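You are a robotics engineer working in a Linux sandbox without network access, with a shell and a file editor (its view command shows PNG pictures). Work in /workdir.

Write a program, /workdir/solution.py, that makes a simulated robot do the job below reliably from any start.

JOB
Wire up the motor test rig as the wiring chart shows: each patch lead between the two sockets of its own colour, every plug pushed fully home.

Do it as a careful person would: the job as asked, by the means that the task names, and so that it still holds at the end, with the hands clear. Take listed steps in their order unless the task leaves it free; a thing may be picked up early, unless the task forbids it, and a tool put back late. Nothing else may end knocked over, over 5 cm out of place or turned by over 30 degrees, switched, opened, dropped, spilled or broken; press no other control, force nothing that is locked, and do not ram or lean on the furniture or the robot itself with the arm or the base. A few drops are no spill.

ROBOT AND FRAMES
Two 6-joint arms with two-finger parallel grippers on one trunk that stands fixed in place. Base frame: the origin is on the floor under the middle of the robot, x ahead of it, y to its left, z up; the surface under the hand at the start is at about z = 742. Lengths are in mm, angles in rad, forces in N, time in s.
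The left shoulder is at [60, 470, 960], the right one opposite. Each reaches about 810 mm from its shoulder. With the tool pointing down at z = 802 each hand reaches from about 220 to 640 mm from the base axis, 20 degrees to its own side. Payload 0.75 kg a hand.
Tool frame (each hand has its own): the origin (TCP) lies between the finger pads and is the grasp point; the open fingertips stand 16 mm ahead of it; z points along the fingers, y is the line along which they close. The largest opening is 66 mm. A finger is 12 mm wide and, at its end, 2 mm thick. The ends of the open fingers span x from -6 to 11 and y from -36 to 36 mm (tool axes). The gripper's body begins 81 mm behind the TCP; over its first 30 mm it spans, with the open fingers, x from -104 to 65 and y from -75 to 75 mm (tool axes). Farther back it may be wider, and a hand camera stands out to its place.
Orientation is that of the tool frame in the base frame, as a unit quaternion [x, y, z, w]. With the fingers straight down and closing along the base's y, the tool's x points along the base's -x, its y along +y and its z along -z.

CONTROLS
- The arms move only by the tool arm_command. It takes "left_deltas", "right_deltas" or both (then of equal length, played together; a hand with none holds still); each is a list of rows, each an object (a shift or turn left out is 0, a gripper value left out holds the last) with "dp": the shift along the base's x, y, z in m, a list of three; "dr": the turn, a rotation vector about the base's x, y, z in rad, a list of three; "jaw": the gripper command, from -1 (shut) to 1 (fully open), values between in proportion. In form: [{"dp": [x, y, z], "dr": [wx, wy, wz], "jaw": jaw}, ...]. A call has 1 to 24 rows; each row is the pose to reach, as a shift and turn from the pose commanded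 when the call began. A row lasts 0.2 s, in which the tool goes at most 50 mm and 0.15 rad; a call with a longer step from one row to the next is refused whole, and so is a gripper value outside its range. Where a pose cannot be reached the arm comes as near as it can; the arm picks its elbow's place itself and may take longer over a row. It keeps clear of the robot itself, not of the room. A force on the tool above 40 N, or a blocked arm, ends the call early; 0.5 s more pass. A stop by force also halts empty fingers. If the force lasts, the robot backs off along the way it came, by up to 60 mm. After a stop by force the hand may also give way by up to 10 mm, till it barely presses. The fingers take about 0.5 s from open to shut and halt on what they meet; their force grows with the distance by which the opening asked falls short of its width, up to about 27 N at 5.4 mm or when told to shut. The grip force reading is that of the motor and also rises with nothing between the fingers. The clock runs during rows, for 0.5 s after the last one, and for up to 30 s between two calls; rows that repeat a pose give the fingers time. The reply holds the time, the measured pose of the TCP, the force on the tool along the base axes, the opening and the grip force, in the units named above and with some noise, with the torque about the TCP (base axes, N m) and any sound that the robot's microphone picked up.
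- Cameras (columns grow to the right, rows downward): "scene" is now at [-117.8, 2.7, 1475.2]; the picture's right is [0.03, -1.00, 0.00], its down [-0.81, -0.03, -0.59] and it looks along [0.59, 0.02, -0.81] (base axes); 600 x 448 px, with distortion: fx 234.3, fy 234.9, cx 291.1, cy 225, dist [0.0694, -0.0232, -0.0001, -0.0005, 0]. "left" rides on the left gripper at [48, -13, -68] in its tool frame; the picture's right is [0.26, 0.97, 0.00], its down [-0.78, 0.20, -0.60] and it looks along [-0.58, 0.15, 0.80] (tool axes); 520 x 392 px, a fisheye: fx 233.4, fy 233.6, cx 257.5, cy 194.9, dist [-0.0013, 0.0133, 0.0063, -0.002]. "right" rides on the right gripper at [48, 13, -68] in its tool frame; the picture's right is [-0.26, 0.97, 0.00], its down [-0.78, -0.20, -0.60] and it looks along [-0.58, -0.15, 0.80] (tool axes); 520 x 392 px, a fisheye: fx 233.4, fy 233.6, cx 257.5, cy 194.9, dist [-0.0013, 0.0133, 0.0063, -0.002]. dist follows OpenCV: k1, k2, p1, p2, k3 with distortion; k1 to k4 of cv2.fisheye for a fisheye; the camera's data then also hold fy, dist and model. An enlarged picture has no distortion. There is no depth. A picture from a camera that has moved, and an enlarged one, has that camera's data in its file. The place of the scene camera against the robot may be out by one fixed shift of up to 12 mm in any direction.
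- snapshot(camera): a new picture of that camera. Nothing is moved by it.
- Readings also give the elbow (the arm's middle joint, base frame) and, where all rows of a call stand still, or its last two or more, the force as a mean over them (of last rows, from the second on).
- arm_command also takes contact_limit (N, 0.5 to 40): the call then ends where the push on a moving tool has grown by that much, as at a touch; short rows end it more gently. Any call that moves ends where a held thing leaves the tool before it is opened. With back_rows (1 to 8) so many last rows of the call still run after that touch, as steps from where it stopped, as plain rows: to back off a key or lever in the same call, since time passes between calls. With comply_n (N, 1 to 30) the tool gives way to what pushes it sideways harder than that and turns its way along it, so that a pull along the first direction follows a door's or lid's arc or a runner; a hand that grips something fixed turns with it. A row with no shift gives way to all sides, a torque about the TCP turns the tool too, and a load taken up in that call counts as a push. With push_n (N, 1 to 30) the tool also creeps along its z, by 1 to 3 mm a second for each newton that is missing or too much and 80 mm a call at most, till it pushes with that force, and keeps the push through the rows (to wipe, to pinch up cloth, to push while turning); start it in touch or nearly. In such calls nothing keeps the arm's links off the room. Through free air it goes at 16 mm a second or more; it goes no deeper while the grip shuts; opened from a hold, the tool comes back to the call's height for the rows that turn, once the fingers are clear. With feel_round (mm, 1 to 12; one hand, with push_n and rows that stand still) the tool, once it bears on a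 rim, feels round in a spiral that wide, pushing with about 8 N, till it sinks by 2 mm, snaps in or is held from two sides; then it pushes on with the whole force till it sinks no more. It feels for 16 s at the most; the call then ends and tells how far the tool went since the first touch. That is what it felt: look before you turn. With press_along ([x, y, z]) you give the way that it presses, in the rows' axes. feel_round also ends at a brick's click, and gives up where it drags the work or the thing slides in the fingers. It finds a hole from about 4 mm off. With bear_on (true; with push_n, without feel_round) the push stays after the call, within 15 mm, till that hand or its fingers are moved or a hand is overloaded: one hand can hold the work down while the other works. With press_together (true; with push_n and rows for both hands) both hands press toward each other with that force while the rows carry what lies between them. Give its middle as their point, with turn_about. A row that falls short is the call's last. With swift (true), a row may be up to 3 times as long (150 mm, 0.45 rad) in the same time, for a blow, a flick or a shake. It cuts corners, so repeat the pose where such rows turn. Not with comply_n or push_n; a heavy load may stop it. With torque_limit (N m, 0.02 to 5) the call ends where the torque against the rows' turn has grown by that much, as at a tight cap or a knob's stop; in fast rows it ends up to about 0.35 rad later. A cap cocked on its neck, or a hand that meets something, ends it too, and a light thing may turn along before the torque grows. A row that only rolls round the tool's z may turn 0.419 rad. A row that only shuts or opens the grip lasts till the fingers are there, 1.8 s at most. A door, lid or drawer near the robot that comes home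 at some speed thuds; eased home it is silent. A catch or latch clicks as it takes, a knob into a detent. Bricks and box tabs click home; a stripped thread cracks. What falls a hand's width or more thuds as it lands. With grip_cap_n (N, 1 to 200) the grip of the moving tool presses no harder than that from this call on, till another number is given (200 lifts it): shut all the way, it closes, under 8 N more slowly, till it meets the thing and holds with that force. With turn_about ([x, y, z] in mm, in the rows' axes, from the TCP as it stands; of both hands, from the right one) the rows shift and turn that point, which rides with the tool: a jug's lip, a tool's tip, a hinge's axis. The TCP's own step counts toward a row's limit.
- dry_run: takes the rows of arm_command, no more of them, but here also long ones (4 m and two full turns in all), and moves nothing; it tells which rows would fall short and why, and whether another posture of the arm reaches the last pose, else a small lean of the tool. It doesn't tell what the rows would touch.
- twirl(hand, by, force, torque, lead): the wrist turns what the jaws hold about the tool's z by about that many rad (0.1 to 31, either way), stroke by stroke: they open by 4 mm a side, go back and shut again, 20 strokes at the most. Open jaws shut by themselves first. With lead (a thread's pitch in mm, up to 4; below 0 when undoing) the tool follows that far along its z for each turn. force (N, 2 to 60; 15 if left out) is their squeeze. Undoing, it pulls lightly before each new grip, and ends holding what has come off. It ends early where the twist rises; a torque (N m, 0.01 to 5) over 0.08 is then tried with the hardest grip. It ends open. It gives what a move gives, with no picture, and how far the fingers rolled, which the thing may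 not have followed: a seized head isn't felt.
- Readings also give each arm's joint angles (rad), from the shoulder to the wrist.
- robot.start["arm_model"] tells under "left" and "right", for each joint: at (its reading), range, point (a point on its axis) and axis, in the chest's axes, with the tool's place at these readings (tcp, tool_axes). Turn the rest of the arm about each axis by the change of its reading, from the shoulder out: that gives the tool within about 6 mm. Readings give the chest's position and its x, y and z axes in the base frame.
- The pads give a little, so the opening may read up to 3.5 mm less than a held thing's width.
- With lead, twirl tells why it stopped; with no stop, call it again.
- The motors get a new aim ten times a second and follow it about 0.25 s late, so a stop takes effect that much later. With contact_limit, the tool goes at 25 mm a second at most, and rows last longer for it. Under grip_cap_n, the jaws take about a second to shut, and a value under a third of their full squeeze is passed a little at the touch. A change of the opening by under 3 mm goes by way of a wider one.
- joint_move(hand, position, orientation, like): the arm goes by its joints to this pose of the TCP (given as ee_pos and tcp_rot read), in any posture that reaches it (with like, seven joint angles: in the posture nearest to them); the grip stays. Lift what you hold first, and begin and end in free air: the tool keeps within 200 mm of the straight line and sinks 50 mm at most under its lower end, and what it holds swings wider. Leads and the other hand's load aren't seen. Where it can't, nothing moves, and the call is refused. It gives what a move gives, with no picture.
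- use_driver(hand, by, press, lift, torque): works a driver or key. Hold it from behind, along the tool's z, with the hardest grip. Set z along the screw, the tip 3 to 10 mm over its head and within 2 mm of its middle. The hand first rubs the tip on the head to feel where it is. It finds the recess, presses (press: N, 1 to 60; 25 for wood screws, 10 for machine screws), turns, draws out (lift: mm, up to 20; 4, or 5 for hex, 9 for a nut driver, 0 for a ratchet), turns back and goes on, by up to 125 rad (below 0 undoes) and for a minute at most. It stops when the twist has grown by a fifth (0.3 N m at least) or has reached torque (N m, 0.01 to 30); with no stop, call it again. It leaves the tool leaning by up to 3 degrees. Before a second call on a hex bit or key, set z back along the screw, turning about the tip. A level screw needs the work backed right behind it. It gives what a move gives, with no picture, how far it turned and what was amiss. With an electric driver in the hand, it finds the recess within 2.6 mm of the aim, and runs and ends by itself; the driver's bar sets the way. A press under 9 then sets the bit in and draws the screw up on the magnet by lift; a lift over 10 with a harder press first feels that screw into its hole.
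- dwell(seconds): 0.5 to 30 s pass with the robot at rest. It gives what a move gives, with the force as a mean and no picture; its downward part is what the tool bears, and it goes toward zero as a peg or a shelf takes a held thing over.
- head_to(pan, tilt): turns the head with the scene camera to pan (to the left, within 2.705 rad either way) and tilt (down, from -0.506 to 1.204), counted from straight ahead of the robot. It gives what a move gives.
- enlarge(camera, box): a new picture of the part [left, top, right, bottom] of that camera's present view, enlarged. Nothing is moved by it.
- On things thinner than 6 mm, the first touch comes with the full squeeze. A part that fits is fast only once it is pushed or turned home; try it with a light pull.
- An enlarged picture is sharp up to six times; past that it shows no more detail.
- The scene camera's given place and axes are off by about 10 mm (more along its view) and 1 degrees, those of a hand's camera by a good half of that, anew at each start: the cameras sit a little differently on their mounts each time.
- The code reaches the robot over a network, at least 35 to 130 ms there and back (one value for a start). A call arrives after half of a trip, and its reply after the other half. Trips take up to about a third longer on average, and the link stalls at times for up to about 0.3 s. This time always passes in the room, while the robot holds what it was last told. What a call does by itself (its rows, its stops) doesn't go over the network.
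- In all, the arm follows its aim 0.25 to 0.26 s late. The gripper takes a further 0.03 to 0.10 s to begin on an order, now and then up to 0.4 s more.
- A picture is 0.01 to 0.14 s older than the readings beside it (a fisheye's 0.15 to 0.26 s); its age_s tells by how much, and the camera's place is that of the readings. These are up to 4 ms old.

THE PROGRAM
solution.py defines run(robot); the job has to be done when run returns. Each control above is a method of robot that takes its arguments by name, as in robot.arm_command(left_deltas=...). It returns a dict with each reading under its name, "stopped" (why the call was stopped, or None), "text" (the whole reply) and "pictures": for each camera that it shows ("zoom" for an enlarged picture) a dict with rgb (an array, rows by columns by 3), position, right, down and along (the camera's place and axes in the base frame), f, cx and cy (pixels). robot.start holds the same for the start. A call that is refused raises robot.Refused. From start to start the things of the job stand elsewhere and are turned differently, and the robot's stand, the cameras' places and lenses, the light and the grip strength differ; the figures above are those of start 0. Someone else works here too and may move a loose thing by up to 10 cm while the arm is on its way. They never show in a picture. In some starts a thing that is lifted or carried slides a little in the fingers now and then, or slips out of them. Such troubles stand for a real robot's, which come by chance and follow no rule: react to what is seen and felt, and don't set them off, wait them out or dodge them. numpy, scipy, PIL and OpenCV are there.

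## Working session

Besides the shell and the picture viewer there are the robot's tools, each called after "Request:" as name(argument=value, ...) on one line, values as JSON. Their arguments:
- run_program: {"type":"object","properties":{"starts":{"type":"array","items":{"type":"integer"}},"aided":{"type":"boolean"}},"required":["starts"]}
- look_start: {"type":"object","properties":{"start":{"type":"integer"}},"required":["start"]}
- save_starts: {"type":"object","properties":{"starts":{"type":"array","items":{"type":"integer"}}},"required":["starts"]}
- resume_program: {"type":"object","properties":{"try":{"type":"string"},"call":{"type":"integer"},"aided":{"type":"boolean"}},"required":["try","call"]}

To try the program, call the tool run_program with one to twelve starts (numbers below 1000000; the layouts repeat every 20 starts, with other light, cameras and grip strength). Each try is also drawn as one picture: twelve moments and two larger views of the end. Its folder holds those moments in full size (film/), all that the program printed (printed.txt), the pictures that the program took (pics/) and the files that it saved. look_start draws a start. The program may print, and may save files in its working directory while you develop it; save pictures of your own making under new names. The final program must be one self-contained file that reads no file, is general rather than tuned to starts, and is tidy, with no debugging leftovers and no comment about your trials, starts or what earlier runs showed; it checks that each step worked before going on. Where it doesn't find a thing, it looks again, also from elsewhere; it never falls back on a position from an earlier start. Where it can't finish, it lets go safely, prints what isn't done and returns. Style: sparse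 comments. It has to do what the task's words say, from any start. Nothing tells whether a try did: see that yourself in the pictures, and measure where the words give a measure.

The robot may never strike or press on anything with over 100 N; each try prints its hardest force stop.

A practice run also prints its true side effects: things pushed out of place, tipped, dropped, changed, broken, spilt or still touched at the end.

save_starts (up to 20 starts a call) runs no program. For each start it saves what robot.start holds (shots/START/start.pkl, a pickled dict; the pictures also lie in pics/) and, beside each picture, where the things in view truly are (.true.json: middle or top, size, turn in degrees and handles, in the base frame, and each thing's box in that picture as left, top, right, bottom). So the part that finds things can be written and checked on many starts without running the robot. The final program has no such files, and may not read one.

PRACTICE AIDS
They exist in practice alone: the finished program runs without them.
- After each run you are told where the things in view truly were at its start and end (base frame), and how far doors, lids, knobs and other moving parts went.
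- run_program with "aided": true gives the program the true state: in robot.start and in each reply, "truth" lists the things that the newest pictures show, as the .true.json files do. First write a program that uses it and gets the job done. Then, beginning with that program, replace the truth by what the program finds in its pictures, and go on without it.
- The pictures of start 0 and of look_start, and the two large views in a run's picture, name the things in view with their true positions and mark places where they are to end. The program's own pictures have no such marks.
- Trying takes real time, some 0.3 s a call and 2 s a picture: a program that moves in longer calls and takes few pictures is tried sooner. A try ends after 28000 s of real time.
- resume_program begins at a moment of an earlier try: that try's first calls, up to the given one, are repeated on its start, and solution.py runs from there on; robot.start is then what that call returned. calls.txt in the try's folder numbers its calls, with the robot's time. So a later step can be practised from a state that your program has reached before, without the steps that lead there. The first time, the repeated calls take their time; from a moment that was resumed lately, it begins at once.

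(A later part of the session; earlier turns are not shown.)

```bash
cd /workdir && ls && ls dev runs && wc -l dev/p*.py && cat dev/p1_geo.py
```

```text
build.py
dev
pics
runs
sheet.py
shots
solution.py
start0
view
dev:
__pycache__
a1.py
a2.py
a3.py
a4.py
a5.py
a6.py
a7.py
a8.py
b1.pkl
b1.py
b2.pkl
b2.py
b3.py
c1.py
c2.py
c3.py
c4.py
c5.py
c6.py
c7.py
c8.py
cal.pkl
cam.py
ed.py
ex.py
f1.py
f2.py
fake.py
h1.py
h2.py
held.pkl
k1.py
k2.py
k3.py
k4.py
k5.py
kin.py
m1.py
old
p1_geo.py
p2_arm.py
p3_plug.py
p4_hand.py
p5_bench.py
p6_job.py
pnp.pkl
rd.py
s1.py
s2.py
s3.py
scenes.pkl
sheet.py
solution_run008.py
t1.py
t2.py
t3.py
t4.py
t5.py
t6.py
v1.py
v2.py
v3.py
v4.py
vis.py
x

runs:
002_start0
003_start0
004_start0
005_start0
005_start1
005_start2
005_start3
006_start10
006_start12
006_start15
006_start16
006_start17
006_start18
006_start4
006_start5
006_start6
006_start7
006_start8
006_start9
007_start0
008_start0
009_start0
009_start1
009_start2
009_start3
010_start0
010_start3
011_start1
011_start2
012_start0
012_start1
012_start3
012_start4
013_start0
013_start1
013_start3
013_start5
014_start20
014_start21
014_start23
014_start25
  289 dev/p1_geo.py
  146 dev/p2_arm.py
  173 dev/p3_plug.py
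  141 dev/p4_hand.py
  156 dev/p5_bench.py
  436 dev/p6_job.py
 1341 total
from collections import Counter, namedtuple
from itertools import combinations, product

import cv2
import numpy as np
from scipy.optimize import least_squares
from scipy.spatial.transform import Rotation as Rot

# Lengths in mm. The world frame is the base frame, tied to the rig as the scene camera sees it.
TABLE = 742.0
SOCKET_Z = TABLE + 42.0
DISC_R = 9.0
SOCKETS = [('red', 0), ('black', 30), ('green', 85), ('yellow', 115), ('white', 145), ('red', 200), ('black', 230),
           ('yellow', 260), ('green', 290), ('white', 320), ('blue', 365), ('brown', 395), ('orange', 425),
           ('purple', 455), ('blue', 510), ('orange', 540), ('brown', 570), ('purple', 600)]
ALONG = np.array([s[1] for s in SOCKETS], float)

# A plug's frame lies in the middle of its barrel, with x toward the pin.
BARREL_R, BARREL_END, PIN_END, TAIL_END = 5.6, 14.4, 30.4, -25.6
TAIL_R = (4.2, 2.8)
LYING_Z = TABLE + BARREL_R
CABLE = 330.0

# Log colour against the mat: red - green, blue - green, lightness.
TONES = dict(red=(1.3, 0.02, -0.45), green=(-0.62, -0.38, -0.4), yellow=(0.34, -1.08, 0.0), orange=(0.72, -0.62, -0.15),
             blue=(-0.32, 0.73, -0.34), purple=(0.58, 0.82, -0.2), brown=(0.48, -0.17, -0.7), black=(0.14, 0.1, -0.8),
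             white=(0.17, 0.11, 0.4))
COLOURS = list(TONES)
X, Y, Z = np.eye(3)
import pickle, time, os  #dbg
np.set_printoptions(precision=2, suppress=True, linewidth=220)  #dbg
DBG = dict(file=None, log=None, t=0)  #dbg
def note(kind, **data):  #dbg
    if 'reply' in data: DBG['t'] = data['reply']['clock']; data['reply'] = {k: v for k, v in data['reply'].items() if k != 'pictures'}  #dbg
    data = {k: dict(v.__dict__, isview=1) if isinstance(v, View) else [dict(w.__dict__, isview=1) for w in v] if k == 'views' else v for k, v in data.items()}  #dbg
    if DBG['file']: pickle.dump((kind, DBG['t'], data), DBG['file']); DBG['file'].flush()  #dbg
def log(*a):  #dbg
    print('%6.1f' % DBG['t'], *a, file=DBG['log'], flush=True)  #dbg


def rot(v):
    return cv2.Rodrigues(np.array(v, float))[0]


def rotvec(R):
    return Rot.from_matrix(R).as_rotvec()


def frame(R=np.eye(3), p=(0, 0, 0)):
    T = np.eye(4)
    T[:3, :3], T[:3, 3] = R, p
    return T


def inverse(T):
    return frame(T[:3, :3].T, -T[:3, :3].T @ T[:3, 3])


def apply(T, P):
    return np.asarray(P) @ T[:3, :3].T + T[:3, 3]


def unit(v):
    return v / (np.linalg.norm(v, axis=-1, keepdims=True) + 1e-12)


def nudge(T, x):
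    return frame(rot(x[3:6]) @ T[:3, :3], T[:3, 3] + x[:3])


def shifted(T, d):
    return frame(p=d) @ T


def difference(a, b):
    return np.r_[a[:3, 3] - b[:3, 3], rotvec(a[:3, :3] @ b[:3, :3].T)]


def sigmoid(x):
    return 1 / (1 + np.exp(-np.clip(x, -30, 30)))


def grid(origin, a, us, b, vs):
    return origin + np.asarray(us)[:, None, None] * a + np.asarray(vs)[None, :, None] * b


def peak(m):
    i, j = np.unravel_index(np.argmax(m), m.shape)
    if not (0 < i < m.shape[0] - 1 and 0 < j < m.shape[1] - 1):
        return None

    def off(a, b, c):
        return 0.5 * (a - c) / min(a - 2 * b + c, -1e-9)
    return i + off(*m[i - 1:i + 2, j]), j + off(*m[i, j - 1:j + 2]), m[i, j]


class View:
    """A picture with the pose of its camera: `told` as given, `T` as corrected."""

    def __init__(self, pic):
        self.rgb = pic['rgb']
        self.f = np.array([pic['f'], pic.get('fy', pic['f'])])
        self.c = np.array([pic['cx'], pic['cy']])
        self.dist, self.fisheye = pic.get('dist'), pic.get('model') == 'fisheye'
        axes = Rot.from_matrix(np.array([pic['right'], pic['down'], pic['along']]).T).as_matrix()
        self.T = self.told = frame(axes, pic['position'])

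    def local(self, P):
        return (P - self.T[:3, 3]) @ self.T[:3, :3]

    def pixels(self, c):
        d = self.dist
        if self.fisheye:
            r = np.hypot(c[..., 0], c[..., 1]) + 1e-9
            t = np.arctan2(r, c[..., 2])
            k = t * np.polyval([*d[::-1], 1], t * t) / r
        else:
            k = 1 / np.maximum(c[..., 2], 1e-3)
            if d is not None:
                r2 = np.minimum((c[..., 0] ** 2 + c[..., 1] ** 2) * k * k, 3)
                k = k * (1 + d[0] * r2 + d[1] * r2 * r2)
        return c[..., :2] * k[..., None] * self.f + self.c

    def project(self, P):
        return self.pixels(self.local(P))

    def at(self, uv):
        uv = uv.astype(np.float32)
        h, w = self.rgb.shape[:2]
        ok = (uv[..., 0] >= 0) & (uv[..., 1] >= 0) & (uv[..., 0] <= w - 1) & (uv[..., 1] <= h - 1)
        return cv2.remap(self.rgb, uv, None, cv2.INTER_LINEAR, borderMode=cv2.BORDER_REPLICATE).astype(np.float32), ok

    def sample(self, P):
        return self.at(self.project(P))


def mosaic(views, P):
    im, seen = np.zeros(P.shape, np.float32), np.zeros(P.shape[:2], bool)
    for v in views:
        a, ok = v.sample(P)
        im[ok] = a[ok]
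        seen |= ok
    return im, seen


def mat_colour(rgb):
    c = rgb.reshape(-1, 3)[::7].astype(np.float32) + 1
    a, b = c[:, 0] / c[:, 1], c[:, 2] / c[:, 1]
    c = c[(a > 0.68) & (a < 0.93) & (b > 0.72) & (b < 0.99) & (c[:, 1] > 70) & (c[:, 1] < 250)]
    if len(c) < 50:
        return np.array([135, 160, 138], np.float32)
    return np.median(c[c[:, 1] >= np.percentile(c[:, 1], 30)], 0)


def tone(rgb, mat):
    v = np.log(rgb / mat + 0.1) - np.float32(np.log(1.1))
    return np.stack([v[..., 0] - v[..., 1], v[..., 2] - v[..., 1], v.mean(-1)], -1)


def unlikeness(t, centre, colour):
    """Squared distance of tones from a shade of a lead's colour, in standard deviations."""
    a, b, light = map(float, centre)
    m = float(np.hypot(a, b))
    along = (t[..., 0] * a + t[..., 1] * b) / m - m
    across = (t[..., 1] * a - t[..., 0] * b) / m
    dl = t[..., 2] - light
    if colour in ('black', 'white'):
        dl = np.maximum(dl if colour == 'black' else -dl, 0)
        return (along / 0.07) ** 2 + (across / 0.06) ** 2 + (dl / (0.3 if colour == 'black' else 0.15)) ** 2
    return (along / (0.02 + 0.2 * m)) ** 2 + (across / (0.05 + 0.06 * m)) ** 2 + (dl / 0.4) ** 2


def memberships(rgb, mat, colours=COLOURS):
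    """How far each pixel belongs to each of these colours and not to the mat or another lead."""
    t, like = tone(rgb, mat), {}
    for c, (a, b, light) in TONES.items():
        lit = 1.1 * np.exp(light + np.array([a, 0, b]) - (a + b) / 3) + 0.02
        shades = [TONES[c], tone(np.minimum(lit * mat, 255), mat)][:1 if c == 'black' else 2]
        like[c] = np.exp(-0.5 * np.minimum(np.min([unlikeness(t, s, c) for s in shades], 0), 60))
    dl = np.maximum(np.maximum(-0.7 - t[..., 2], t[..., 2] - 0.2), 0)
    bare = np.exp(-0.5 * np.minimum((t[..., 0] ** 2 + t[..., 1] ** 2) / 0.045 ** 2 + (dl / 0.15) ** 2, 60))
    total = sum(like.values()) + 2 * bare + 0.01
    return {c: like[c] / total for c in colours}


def socket_shapes(u, v):
    """What a socket on its panel is made of: ground, slope of the light, disc, hole and metal ring."""
    r = np.hypot(u, v)
    return np.stack([np.ones_like(r), v] + [sigmoid((a - r) / 0.3) for a in (DISC_R, 2.2, 3.0)], 1)


def disc_fit(im, step):
    """At each place of a face-on picture: the share of its variance that a socket explains, and the disc's colour."""
    n = int(12 / step)
    v, u = np.mgrid[-n:n + 1, -n:n + 1] * step
    r = np.hypot(u, v)
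    use = r <= 12
    Q = np.linalg.qr(socket_shapes(u[use], v[use]))[0]

    def corr(img, w):
        k = np.zeros(r.shape, np.float32)
        k[use] = w
        return cv2.filter2D(img, -1, k)[n:-n, n:-n]
    im = im - 128
    parts = [(corr(im, q) ** 2).sum(-1) for q in Q.T]
    total = corr((im * im).sum(-1), 1) - parts[0] - parts[1]
    ring = (r[use] > 4) & (r[use] < 7.5)
    return sum(parts[2:]) / (np.maximum(total, 0) + 40 * use.sum()), corr(im, ring / ring.sum()) + 128, n


def match_row(views, x, y, half, least, tolerance):
    """Finds the row of sockets near the plane at x. Returns {socket: place on that plane}."""
    step = 0.75
    P = grid(np.array([x, y, SOCKET_Z]), -Z, np.arange(-110, 110, step), -Y, np.arange(-half, half, step))
    im, ok = mosaic(views, P)
    score, colour, n = disc_fit(im, step)
    hit = (score == cv2.dilate(score, np.ones((21, 21)))) & (score > 0.35) & ok[n:-n, n:-n]
    order = np.argsort(-score[hit])[:40]
    C, t = P[n:-n, n:-n][hit][order], tone(colour[hit][order], mat_colour(views[0].rgb))
    hue = np.array([np.hypot(*(t[:, :2] - TONES[c][:2]).T) / (0.2 + 0.35 * np.hypot(*TONES[c][:2])) for c, _ in SOCKETS])
    pairs = np.argwhere(hue < 1)
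    best, found = 0, {}
    for i, a in pairs:
        for j, b in pairs[pairs[:, 0] > i]:
            along = (C[b] - C[a]) / (ALONG[j] - ALONG[i])
            if 0.7 < -along[1] < 1.4 and abs(along[2]) < 0.2:
                d = np.linalg.norm((C[a] + np.outer(ALONG - ALONG[i], along))[:, None] - C, axis=2) + 99 * (hue > 1)
                good = np.flatnonzero(d.min(1) < tolerance)
                worth = (2 - d.min(1)[good] / tolerance).sum()
                if worth > best and len(good) >= least:
                    best, found = worth, {k: C[d[k].argmin()] for k in good}
    return found


def depth_in(uv, corners):
    """How many pixels each point lies inside the hull of the corners."""
    hull = cv2.convexHull(corners.astype(np.float32))[:, 0]
    edge = unit(np.roll(hull, -1, 0) - hull)
    normal = np.stack([-edge[:, 1], edge[:, 0]], 1)
    return (uv @ normal.T - (hull * normal).sum(1)).min(-1)


def find_socket(view, centre, reach, hidden=()):
    """Where an empty socket shows within `reach` of its expected place, or None. `hidden` are bodies before it."""
    g = np.arange(-reach - 11, reach + 11, 0.5)
    P = grid(centre, Z, g, Y, g)
    uv = view.project(P)
    im, ok = view.at(uv)
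    for corners in hidden:
        ok &= depth_in(uv, view.project(corners)) < -0.01 * view.f[0]
    rgb, (u, v) = im[ok], (P[ok] - centre)[:, 1:].T

    def misfit(c, use):
        A = socket_shapes(u[use] - c[0], v[use] - c[1])
        return [rgb[use] - B @ np.linalg.solve(B.T @ B + 1e-3 * np.eye(B.shape[1]), B.T @ rgb[use]) for B in (A, A[:, :2], A[:, :3])]

    def near(c, r=11):
        return np.hypot(u - c[0], v - c[1]) < r

    def merit(c):
        if near(c, 4).sum() < 60:
            return 0, 0
        full, ground, disc = [(e * e).sum() + 10 * len(e) for e in misfit(c, near(c))]
        return 1 - full / ground, 1 - full / disc
    steps = np.arange(-reach, reach + 0.1, 1.5)
    c = max(((a, b) for a in steps for b in steps), key=lambda c: sum(merit(c)))
    if sum(merit(c)) > 0.3:
        use = near(c)
        c = least_squares(lambda x: misfit(x, use)[0].ravel(), c, loss='soft_l1', f_scale=8, xtol=1e-3, ftol=1e-4).x
    whole, core = merit(c)
    DBG['sock'] = whole, core  #dbg
    return centre + np.r_[0, c] if whole > 0.45 and core > 0.12 and np.abs(c).max() < reach + 1 else None


def find_rig(views):
    """The sockets' places, and the scene camera's pose corrected to agree with them."""
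    v = views[0]
    eye = v.T[:3, 3]
    hits = match_row(views, 535.0, 0, 620, 12, 3)
    if not hits:
        return None
    K, P = list(hits), np.array(list(hits.values()))
    level = eye + (P - eye) * ((SOCKET_Z - eye[2]) / (P[:, 2] - eye[2]))[:, None]
    S = np.array([level[:, 0].mean(), (level[:, 1] + ALONG[K]).mean(), SOCKET_Z]) - np.outer(ALONG, Y)
    rays = unit(v.local(P))

    def cost(x):
        return np.r_[(unit(apply(inverse(nudge(v.told, x)), S[K])) - rays).ravel() / 3e-4, x[:3] / 10, x[3:] / 0.015]
    return S, nudge(v.told, least_squares(cost, np.zeros(6), x_scale=[1, 1, 1, .001, .001, .001]).x)
```

View /workdir/view/b.png

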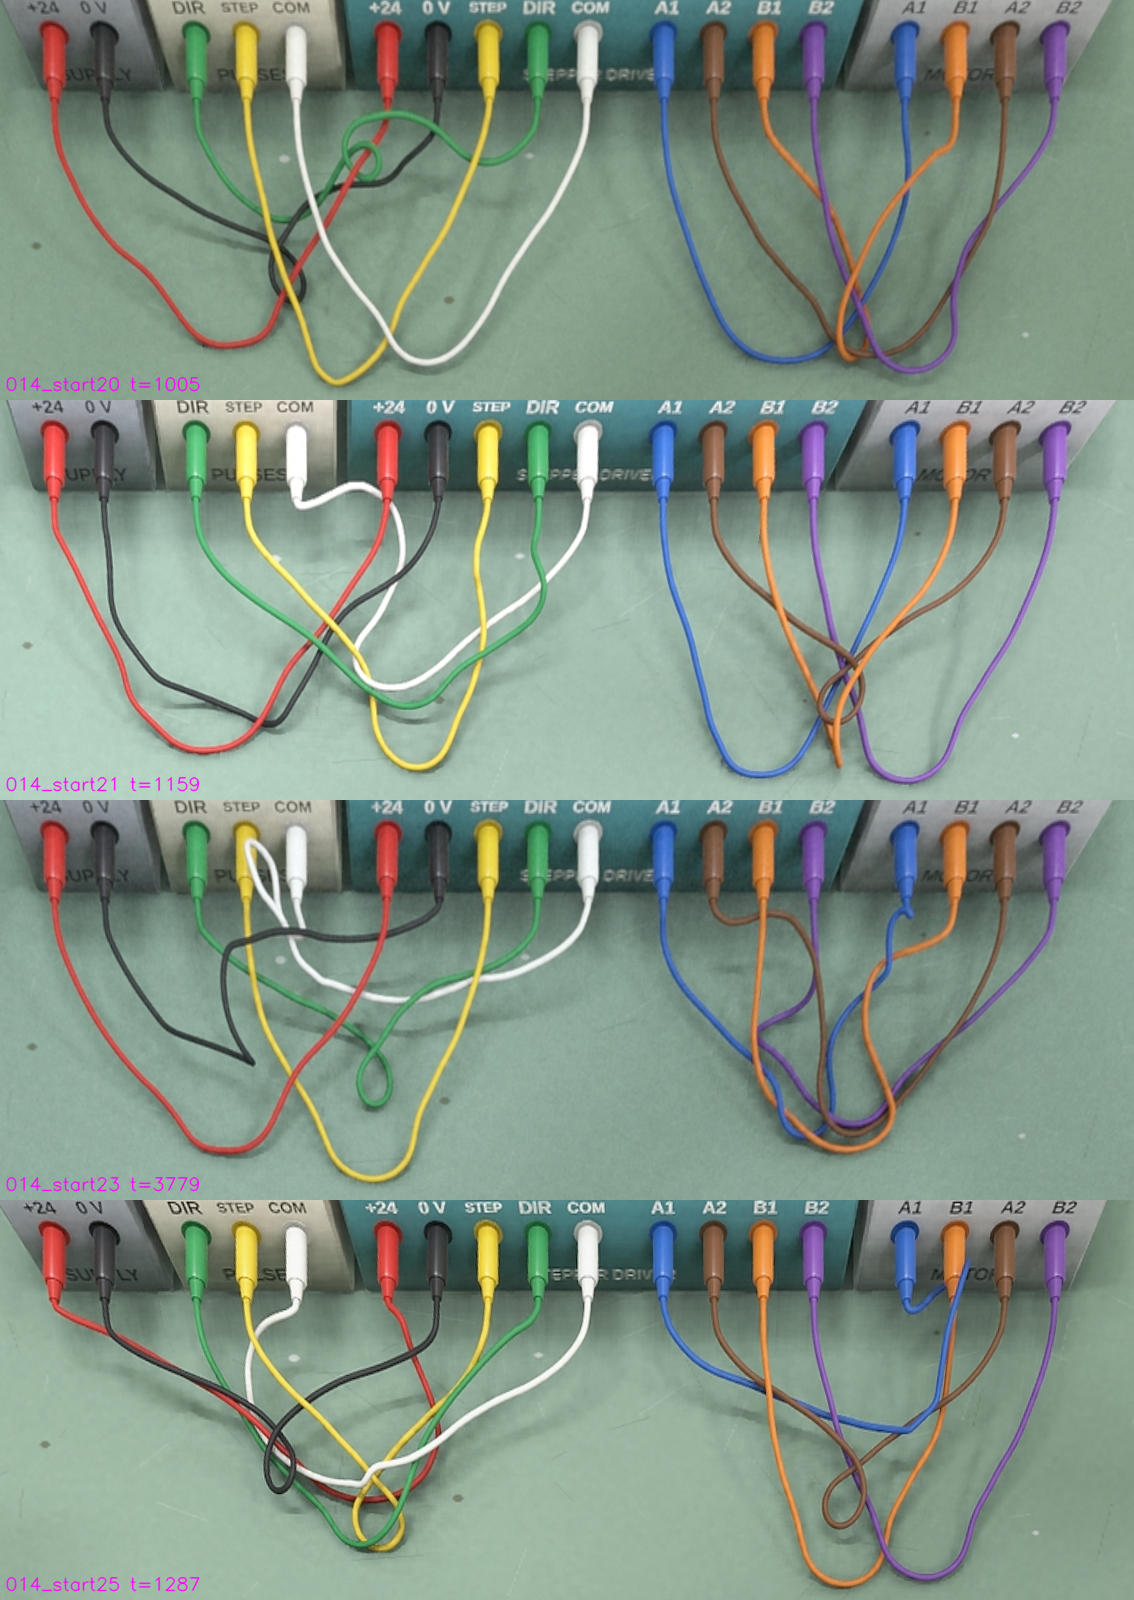

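```bash
cd /workdir && cat dev/p2_arm.py dev/p3_plug.py
```

```text
from p1_geo import *
#--


def finger(gap, side, length=30):
    """Corners of the last part of a finger in the tool frame; the first is the tip nearest to the camera."""
    return np.array([[x * (6 + 0.133 * s), side * (gap / 2 + y * (0.8 + 0.607 * s)), 16 - s]
                     for s in (0, length) for x in (1, -1) for y in (0, 1)])


def fingertips(gap):
    return np.array([finger(gap, side)[0] for side in (1, -1)])


def find_fingertip(view, tool, gap, side, reach):
    """The ray to a fingertip in the axes of an enlarged picture, or None."""
    corners = view.project(apply(tool, finger(gap, side)))
    n, m = int(view.f[0] * 0.07), int(view.f[0] * reach / 90)
    centre = np.round(corners[0])

    def window(k):
        return grid(centre, np.array([0, 1]), np.arange(-k, k + 1), np.array([1, 0]), np.arange(-k, k + 1))
    shape = sigmoid(-depth_in(window(n), corners) / 0.6).astype(np.float32)
    grey = view.at(window(n + m))[0].max(-1)
    p = peak(cv2.matchTemplate(np.minimum(grey, 0.8 * mat_colour(view.rgb)[1]), shape, cv2.TM_CCOEFF_NORMED))
    if p is None or p[2] < 0.85:
        return None
    return unit(np.r_[(corners[0] + [p[1] - m, p[0] - m] - view.c) / view.f, 1])


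def turns(axes, points, angles):
    """The transforms of turns about lines, for arrays of them."""
    R = Rot.from_rotvec((axes * angles[..., None]).reshape(-1, 3)).as_matrix().reshape(*angles.shape, 3, 3)
    T = np.zeros((*angles.shape, 4, 4))
    T[..., :3, :3], T[..., 3, 3] = R, 1
    T[..., :3, 3] = points - (R @ points[..., None])[..., 0]
    return T


class Geometry:
    """An arm's kinematics, and a model of how its true pose departs from its readings, learnt from its camera."""
    JOINTS = [0, 1, 3, 4, 5, 6]
    # Base shift, joint offsets, joint give under load, joint gains, camera shift and turn.
    SPREAD = np.r_[15, 15, 3, [0.035] * 6, [0.012] * 6, [0.004] * 6, [5] * 3, [0.009] * 3]

    def __init__(self, start, hand):
        model, chest = start['arm_model'][hand], np.array(start['chest position'])
        self.q0 = np.array(model['at'])[self.JOINTS]
        self.points = np.array(model['point'])[self.JOINTS] + chest
        self.axes = unit(np.array(model['axis'])[self.JOINTS])
        self.tool0 = frame(Rot.from_matrix(np.array(model['tool_axes']).T).as_matrix(), np.array(model['tcp']) + chest)
        self.wrist = apply(inverse(self.tool0), self.points[4])
        _, axes, points = self.chain(np.zeros(6))
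        upper, fore = points[2] - points[1], points[4] - points[2]
        self.signs, self.links = np.round(axes.sum(1)), np.linalg.norm([upper, fore], axis=1)
        self.crook = np.arctan2(upper[0], upper[2])
        self.mount = inverse(read_pose(start, hand)) @ View(start['pictures'][hand]).told
        self.x = np.zeros(len(self.SPREAD))
        self.postures, self.sights, self.tips = [], [], []

    def chain(self, q):
        T, axes, points = np.eye(4), [], []
        for a, p, step in zip(self.axes, self.points, turns(self.axes, self.points, q - self.q0)):
            axes.append(T[:3, :3] @ a)
            points.append(apply(T, p))
            T = T @ step
        return T @ self.tool0, np.array(axes), np.array(points)

    def angles(self, read):
        """The joint angles for a pose, with the elbow up and the wrist bent forward."""
        d = apply(read, self.wrist) - self.points[1]
        reach, lean, yaw = np.linalg.norm(d), np.arctan2(np.hypot(d[0], d[1]), d[2]), np.arctan2(d[1], d[0])
        up, down = np.arccos(np.clip((self.links ** 2 + reach ** 2 - self.links[::-1] ** 2) / (2 * self.links * reach), -1, 1))
        M = (rot(Z * yaw) @ rot(Y * (lean + down))).T @ read[:3, :3]
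        return self.signs * [yaw, lean - up - self.crook, up + down + self.crook,
                             np.arctan2(M[1, 2], M[0, 2]), np.arccos(np.clip(M[2, 2], -1, 1)), np.arctan2(M[2, 1], -M[2, 0])]

    def strain(self, goal):
        """The cost of a true pose near full stretch or a straight wrist; infinite where the arm mustn't go."""
        read = self.to_read(goal, 1)
        q, reach = np.abs(self.angles(read)), np.linalg.norm(apply(read, self.wrist) - self.points[1])
        x, _, z = apply(goal, self.wrist)
        if not (200 < reach < 588 and 0.25 < q[4] < 2.05 and q[3] < 2.3 and q[5] < 2.8) or (x < 185 and z < 960):
            return np.inf
        return max(reach - 545, 0) / 30 + max(0.45 - q[4], 0) * 5

    def posture(self, q):
        T, axes, points = self.chain(q)
        load = np.array([(points[4] + T[:3, 3]) / 2] * 3 + [T[:3, 3]] * 3)
        return axes, points, np.cross(axes, load - points)[:, 2] / 300, q - self.q0

    @staticmethod
    def departure(x, axes, points, lever, q):
        steps = turns(axes, points, x[3:9] + x[9:15] * lever + x[15:21] * q)
        T = frame(p=x[:3])
        for i in range(6):
            T = T @ steps[..., i, :, :]
        return T

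    def true(self, read, q):
        return self.departure(self.x, *self.posture(q)) @ read

    def to_read(self, goal, rounds=3):
        read = goal
        for _ in range(rounds):
            read = inverse(self.departure(self.x, *self.posture(self.angles(read)))) @ goal
        return read

    def place(self, view, q):
        """Corrects a hand picture's pose, and notes the true pose of the tool in it."""
        view.q, view.read = q, view.told @ inverse(self.mount)
        view.tool = self.true(view.read, q)
        view.T = view.tool @ nudge(self.mount, self.x[21:])
        return view

    def saw(self, view, found, known):
        """Notes that things at the `known` places show where the view would put `found`."""
        if len(known):
            self.postures.append((*self.posture(view.q), view.read))
        for a, b in zip(found, known):
            ray = view.local(a)
            self.sights.append((len(self.postures) - 1, unit(ray), b, (0.15 + np.linalg.norm(ray) / 1000) / np.linalg.norm(ray)))

    def learn(self):
        tip_rays, tip_places = np.reshape(self.tips, (-1, 2, 3)).transpose(1, 0, 2)
        if self.sights:
            *posture, read = map(np.array, zip(*self.postures))
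            index, rays, places, noise = map(np.array, zip(*self.sights))

        def cost(y):
            x = y * self.SPREAD
            mount = nudge(self.mount, x[21:])
            e = (unit(apply(inverse(mount), tip_places)) - tip_rays) / 0.001
            if self.sights:
                T = (self.departure(x, *posture) @ read @ mount)[index]
                seen = unit(((places - T[:, :3, 3])[:, None] @ T[:, :3, :3])[:, 0])
                e = np.r_[(seen - rays) / noise[:, None], e]
            size = (e * e).sum(1, keepdims=True) / 4 + 1e-9
            return np.r_[(e * np.sqrt(2 * (np.sqrt(1 + size) - 1) / size)).ravel(), y]
        fit = least_squares(cost, self.x / self.SPREAD, xtol=1e-4, ftol=1e-4, max_nfev=30)
        self.x = fit.x * self.SPREAD
        self.fit = fit  #dbg


def read_pose(reply, hand):
    return frame(Rot.from_quat(reply[hand + '_tcp_rot']).as_matrix(), reply[hand + '_ee_pos'])
from p2_arm import *
#--

# Points of a plug seen from above: along, across, whether they show its colour, weight.
PATTERN = np.array([(a, b, 1, 1) for a in (-11.5, -6, 0, 6, 11.5) for b in (-3.5, 0, 3.5)]
                   + [(a, b, 1, 1) for a in (-17, -23) for b in (-1.3, 1.3)] + [(-29, 0, 1, 2)]
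                   + [(a, b, 0, 1.5) for a in (17.5, 22) for b in (-3, 0, 3)]
                   + [(a, b, 0, 0.5) for a in (-10, 0, 10) for b in (-8, 8)]
                   + [(a, b, 0, 0.5) for a in (-19, -25) for b in (-6.5, 6.5)], float)
Fit = namedtuple('Fit', 'pose share misfit')


def lying(x, y, yaw):
    return frame(rot(Z * yaw), (x, y, LYING_Z))


def heading(T):
    return np.arctan2(T[1, 0], T[0, 0])


class TopView:
    """The table as seen from above at the height of lying plugs, a pixel to a millimetre."""

    def __init__(self, views, low, high, mat=None):
        self.low = np.array(low, float)
        self.P = grid(np.r_[self.low, LYING_Z], X, np.arange(high[0] - low[0]), Y, np.arange(high[1] - low[1]))
        self.rgb, self.seen = mosaic(views, self.P)
        self.mat = mat_colour(self.rgb[self.seen]) if mat is None else mat
        self.member = {c: m * self.seen for c, m in memberships(self.rgb, self.mat).items()}
        self.views = views

    def best_view(self, point):
        return min(self.views, key=lambda v: np.abs(v.project(point) / v.rgb.shape[1::-1] - 0.5).max())

    def read(self, im, xy):
        uv = (xy - self.low)[..., ::-1].astype(np.float32)
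        return cv2.remap(im, uv.reshape(len(uv), -1, 2), None, cv2.INTER_LINEAR).reshape(xy.shape[:-1])

    def plugs(self, colour, allowed=True, least=0.55):
        """Plugs of a colour as (score, pose), the best first."""
        member = cv2.morphologyEx(self.member[colour], cv2.MORPH_CLOSE, np.ones((3, 3)))
        bulk = cv2.dilate((cv2.blur(member + ~self.seen, (35, 35)) > 0.7).astype(np.uint8), np.ones((41, 41)))
        core = cv2.blur(member, (7, 7)) * allowed * (bulk == 0)
        spots = (core > 0.55) & (core >= cv2.dilate(core, np.ones((5, 5))) - 0.12)
        spots[::2, ::2] = spots[1::2, 1::2] = False
        places = self.P[spots][np.argsort(-core[spots])[:1200], :2]
        if not len(places):
            return []
        yaws = np.arange(0, 2 * np.pi, np.pi / 24)
        offsets = np.stack([PATTERN[:, :2] @ rot(Z * a)[:2, :2].T for a in yaws])
        sign = PATTERN[:, 3] * (2 * PATTERN[:, 2] - 1)
        score = self.read(member, places[:, None, None] + offsets) @ sign / sign[sign > 0].sum()
        found = []
        while score.max() > least and len(found) < 5:
            i, j = np.unravel_index(np.argmax(score), score.shape)
            pose = lying(*places[i], yaws[j])
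            found.append((score[i, j], pose))
            d = np.abs((places - places[i]) @ pose[:2, :2])
            score[(d[:, 0] < 24) & (d[:, 1] < 8)] = 0
        return found

    def covered(self, pose, along, across):
        """The share of a patch, given in a lying pose's axes, that each colour covers."""
        xy = apply(pose, grid(np.zeros(3), X, along, Y, across))[..., :2]
        return {c: self.read(m, xy).mean() for c, m in self.member.items()}

    def follow(self, colour, xy, yaw):
        """Follows a cable in steps of 4 mm. Returns lying poses that point the way that it goes on."""
        path, turns = [], np.linspace(-0.6, 0.6, 13)
        while len(path) < CABLE / 4:
            ways = np.c_[np.cos(yaw + turns), np.sin(yaw + turns)]
            score = self.read(self.member[colour], xy + np.arange(3, 18, 2)[:, None] * ways[:, None]) @ np.linspace(0.2, 0.05, 8)
            best = np.argmax(score - 0.2 * turns ** 2)
            if score[best] < 0.12:
                break
            xy, yaw = xy + 4 * ways[best], yaw + turns[best]
            path.append(lying(*xy, yaw))
        return path


RIMS = [(BARREL_END, BARREL_R), (-BARREL_END, BARREL_R), (-BARREL_END, TAIL_R[0]), (TAIL_END, TAIL_R[1]),
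        (TAIL_END, 1.8), (TAIL_END - 8, 1.8), (PIN_END, 2), (BARREL_END, 2)]


def plug_bodies(pose):
    """The barrel, tail, cable stub and pin of a plug, each as the points of its two rims."""
    a = np.arange(0, 2 * np.pi, np.pi / 8)
    rims = [np.c_[np.full(len(a), s), r * np.cos(a), r * np.sin(a)] for s, r in RIMS]
    return [apply(pose, np.r_[rims[i], rims[i + 1]]) for i in (0, 2, 4, 6)]


def outline(view, pose):
    """Points of a plug's coloured silhouette in its own frame, with their outward normals in the picture."""
    eye = apply(inverse(pose), view.T[:3, 3])
    angle = np.arctan2(eye[2], eye[1])
    round_ = angle + np.arange(0, 2 * np.pi, np.pi / 16)

    def points(s, r, a):
        return np.stack(np.broadcast_arrays(s, r * np.cos(a), r * np.sin(a)), -1)

    def shown(P):
        return view.project(apply(pose, P))
    rims = [points(s, r, round_) for s, r in RIMS]
    hulls = [view.project(body) for body in plug_bodies(pose)]
    P, along, part = [], [], []
    for i, count in ((0, 8), (2, 5)):
        s, r = np.linspace(RIMS[i], RIMS[i + 1], count + 2)[1:-1].T
        for side in (1, -1):
            P.append(points(s, r, angle + side * np.arccos(r / np.hypot(*eye[1:]))))
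            along.append(np.tile(X, (count, 1)))
            part += [i // 2] * count
    for i in (0, 1, 3):
        P.append(rims[i])
        along.append(np.cross(X, unit(rims[i] * [0, 1, 1])))
        part += [i // 2] * len(round_)
    P, along, part = np.concatenate(P), np.concatenate(along), np.array(part)
    uv = shown(P)
    normal = unit(shown(P + 0.1 * along) - uv)[:, ::-1] * [1, -1]
    normal *= np.sign(((uv - np.array([h.mean(0) for h in hulls])[part]) * normal).sum(1))[:, None]
    scale = view.f[0] / np.linalg.norm(eye)
    depth = np.array([depth_in(uv + normal * 0.35 * scale, h) for h in hulls])
    keep = (depth.max(0) < 0) & (depth[part, np.arange(len(P))] < -0.25 * scale)
    return P[keep], normal[keep], scale


def fit_plug(view, colour, pose, spread, mat, covers=(), reaches=(3.5, 2, 1.2, 0.8)):
    """Fits a plug's silhouette. `spread` is the doubt of its pose in its own axes: three shifts, pitch and yaw.
    `covers` are bodies that hide it, or only blend with a black plug if marked as behind it.
    The share is that of the visible outline which lies on an edge of its colour."""
    def moved(y):
        x = y * spread
        return pose @ frame(rot([0, x[3], x[4]]), x[:3])
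    y = np.zeros(5)
    for reach in reaches:
        P, normal, scale = outline(view, moved(y))
        uv = view.project(apply(moved(y), P))
        clear = np.ones(len(P), bool)
        for corners, behind in covers:
            if not behind or colour == 'black':
                clear &= depth_in(uv, view.project(corners)) < -0.6 * scale
        P, normal, uv = P[clear], normal[clear], uv[clear]
        if len(P) < 10:
            return Fit(pose, 0, np.inf)
        step = max(0.1 * scale, 0.5)
        w, n = max(int(0.4 * scale / step), 2), int(reach * scale / step) + 2
        t = np.arange(-n - w, n + w + 1) * step
        rgb, ok = view.at(uv[:, None] + t[:, None] * normal[:, None])
        member = memberships(rgb, mat, [colour])[colour]
        value = np.dstack([rgb / mat, member])
        sums = np.cumsum(np.pad(value, ((0, 0), (1, 0), (0, 0))), 1) / w
        inner, outer = sums[:, w:-w - 1] - sums[:, :-2 * w - 1], sums[:, 2 * w + 1:] - sums[:, w + 1:-w]
        contrast = np.linalg.norm((inner - outer)[..., :3], axis=-1)
        edge = np.sqrt(contrast) * np.maximum(inner - outer, 0)[..., 3] * np.exp(-0.3 * (t[w:-w] / t[-w]) ** 2) * ok[:, w:-w]
        best = np.clip(edge.argmax(1), 1, 2 * n - 1)
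        rows = np.arange(len(P))
        near = np.clip(best[:, None] + np.arange(-w // 2, w // 2 + 2), 0, 2 * n)
        weight = contrast[rows[:, None], near] ** 6 + 1e-12
        target = uv + normal * ((t[w:-w][near] * weight).sum(1) / weight.sum(1))[:, None]
        good = edge[rows, best] > 0.12
        if good.sum() < 8:
            return Fit(pose, 0, np.inf)
        noise = max(0.12 * scale, 0.4)

        def misfit(y):
            return ((view.project(apply(moved(y), P)) - target) * normal).sum(1)[good] / noise
        trust = np.ones(good.sum())
        for _ in range(5):
            e = misfit(y)
            J = np.stack([(misfit(y + 1e-3 * d) - e) / 1e-3 for d in np.eye(5)], 1)
            y = y - np.linalg.solve(0.25 * (J.T * trust) @ J + np.eye(5), 0.25 * (J.T * trust) @ e + y)
            trust = 1 / (1 + (misfit(y) / (1 + reach)) ** 2)
    e = misfit(y)
    return Fit(moved(y), (np.abs(e) < 3).sum() / len(P), (np.log1p(e * e).sum() + 2.5 * (len(P) - len(e))) / len(P))
```

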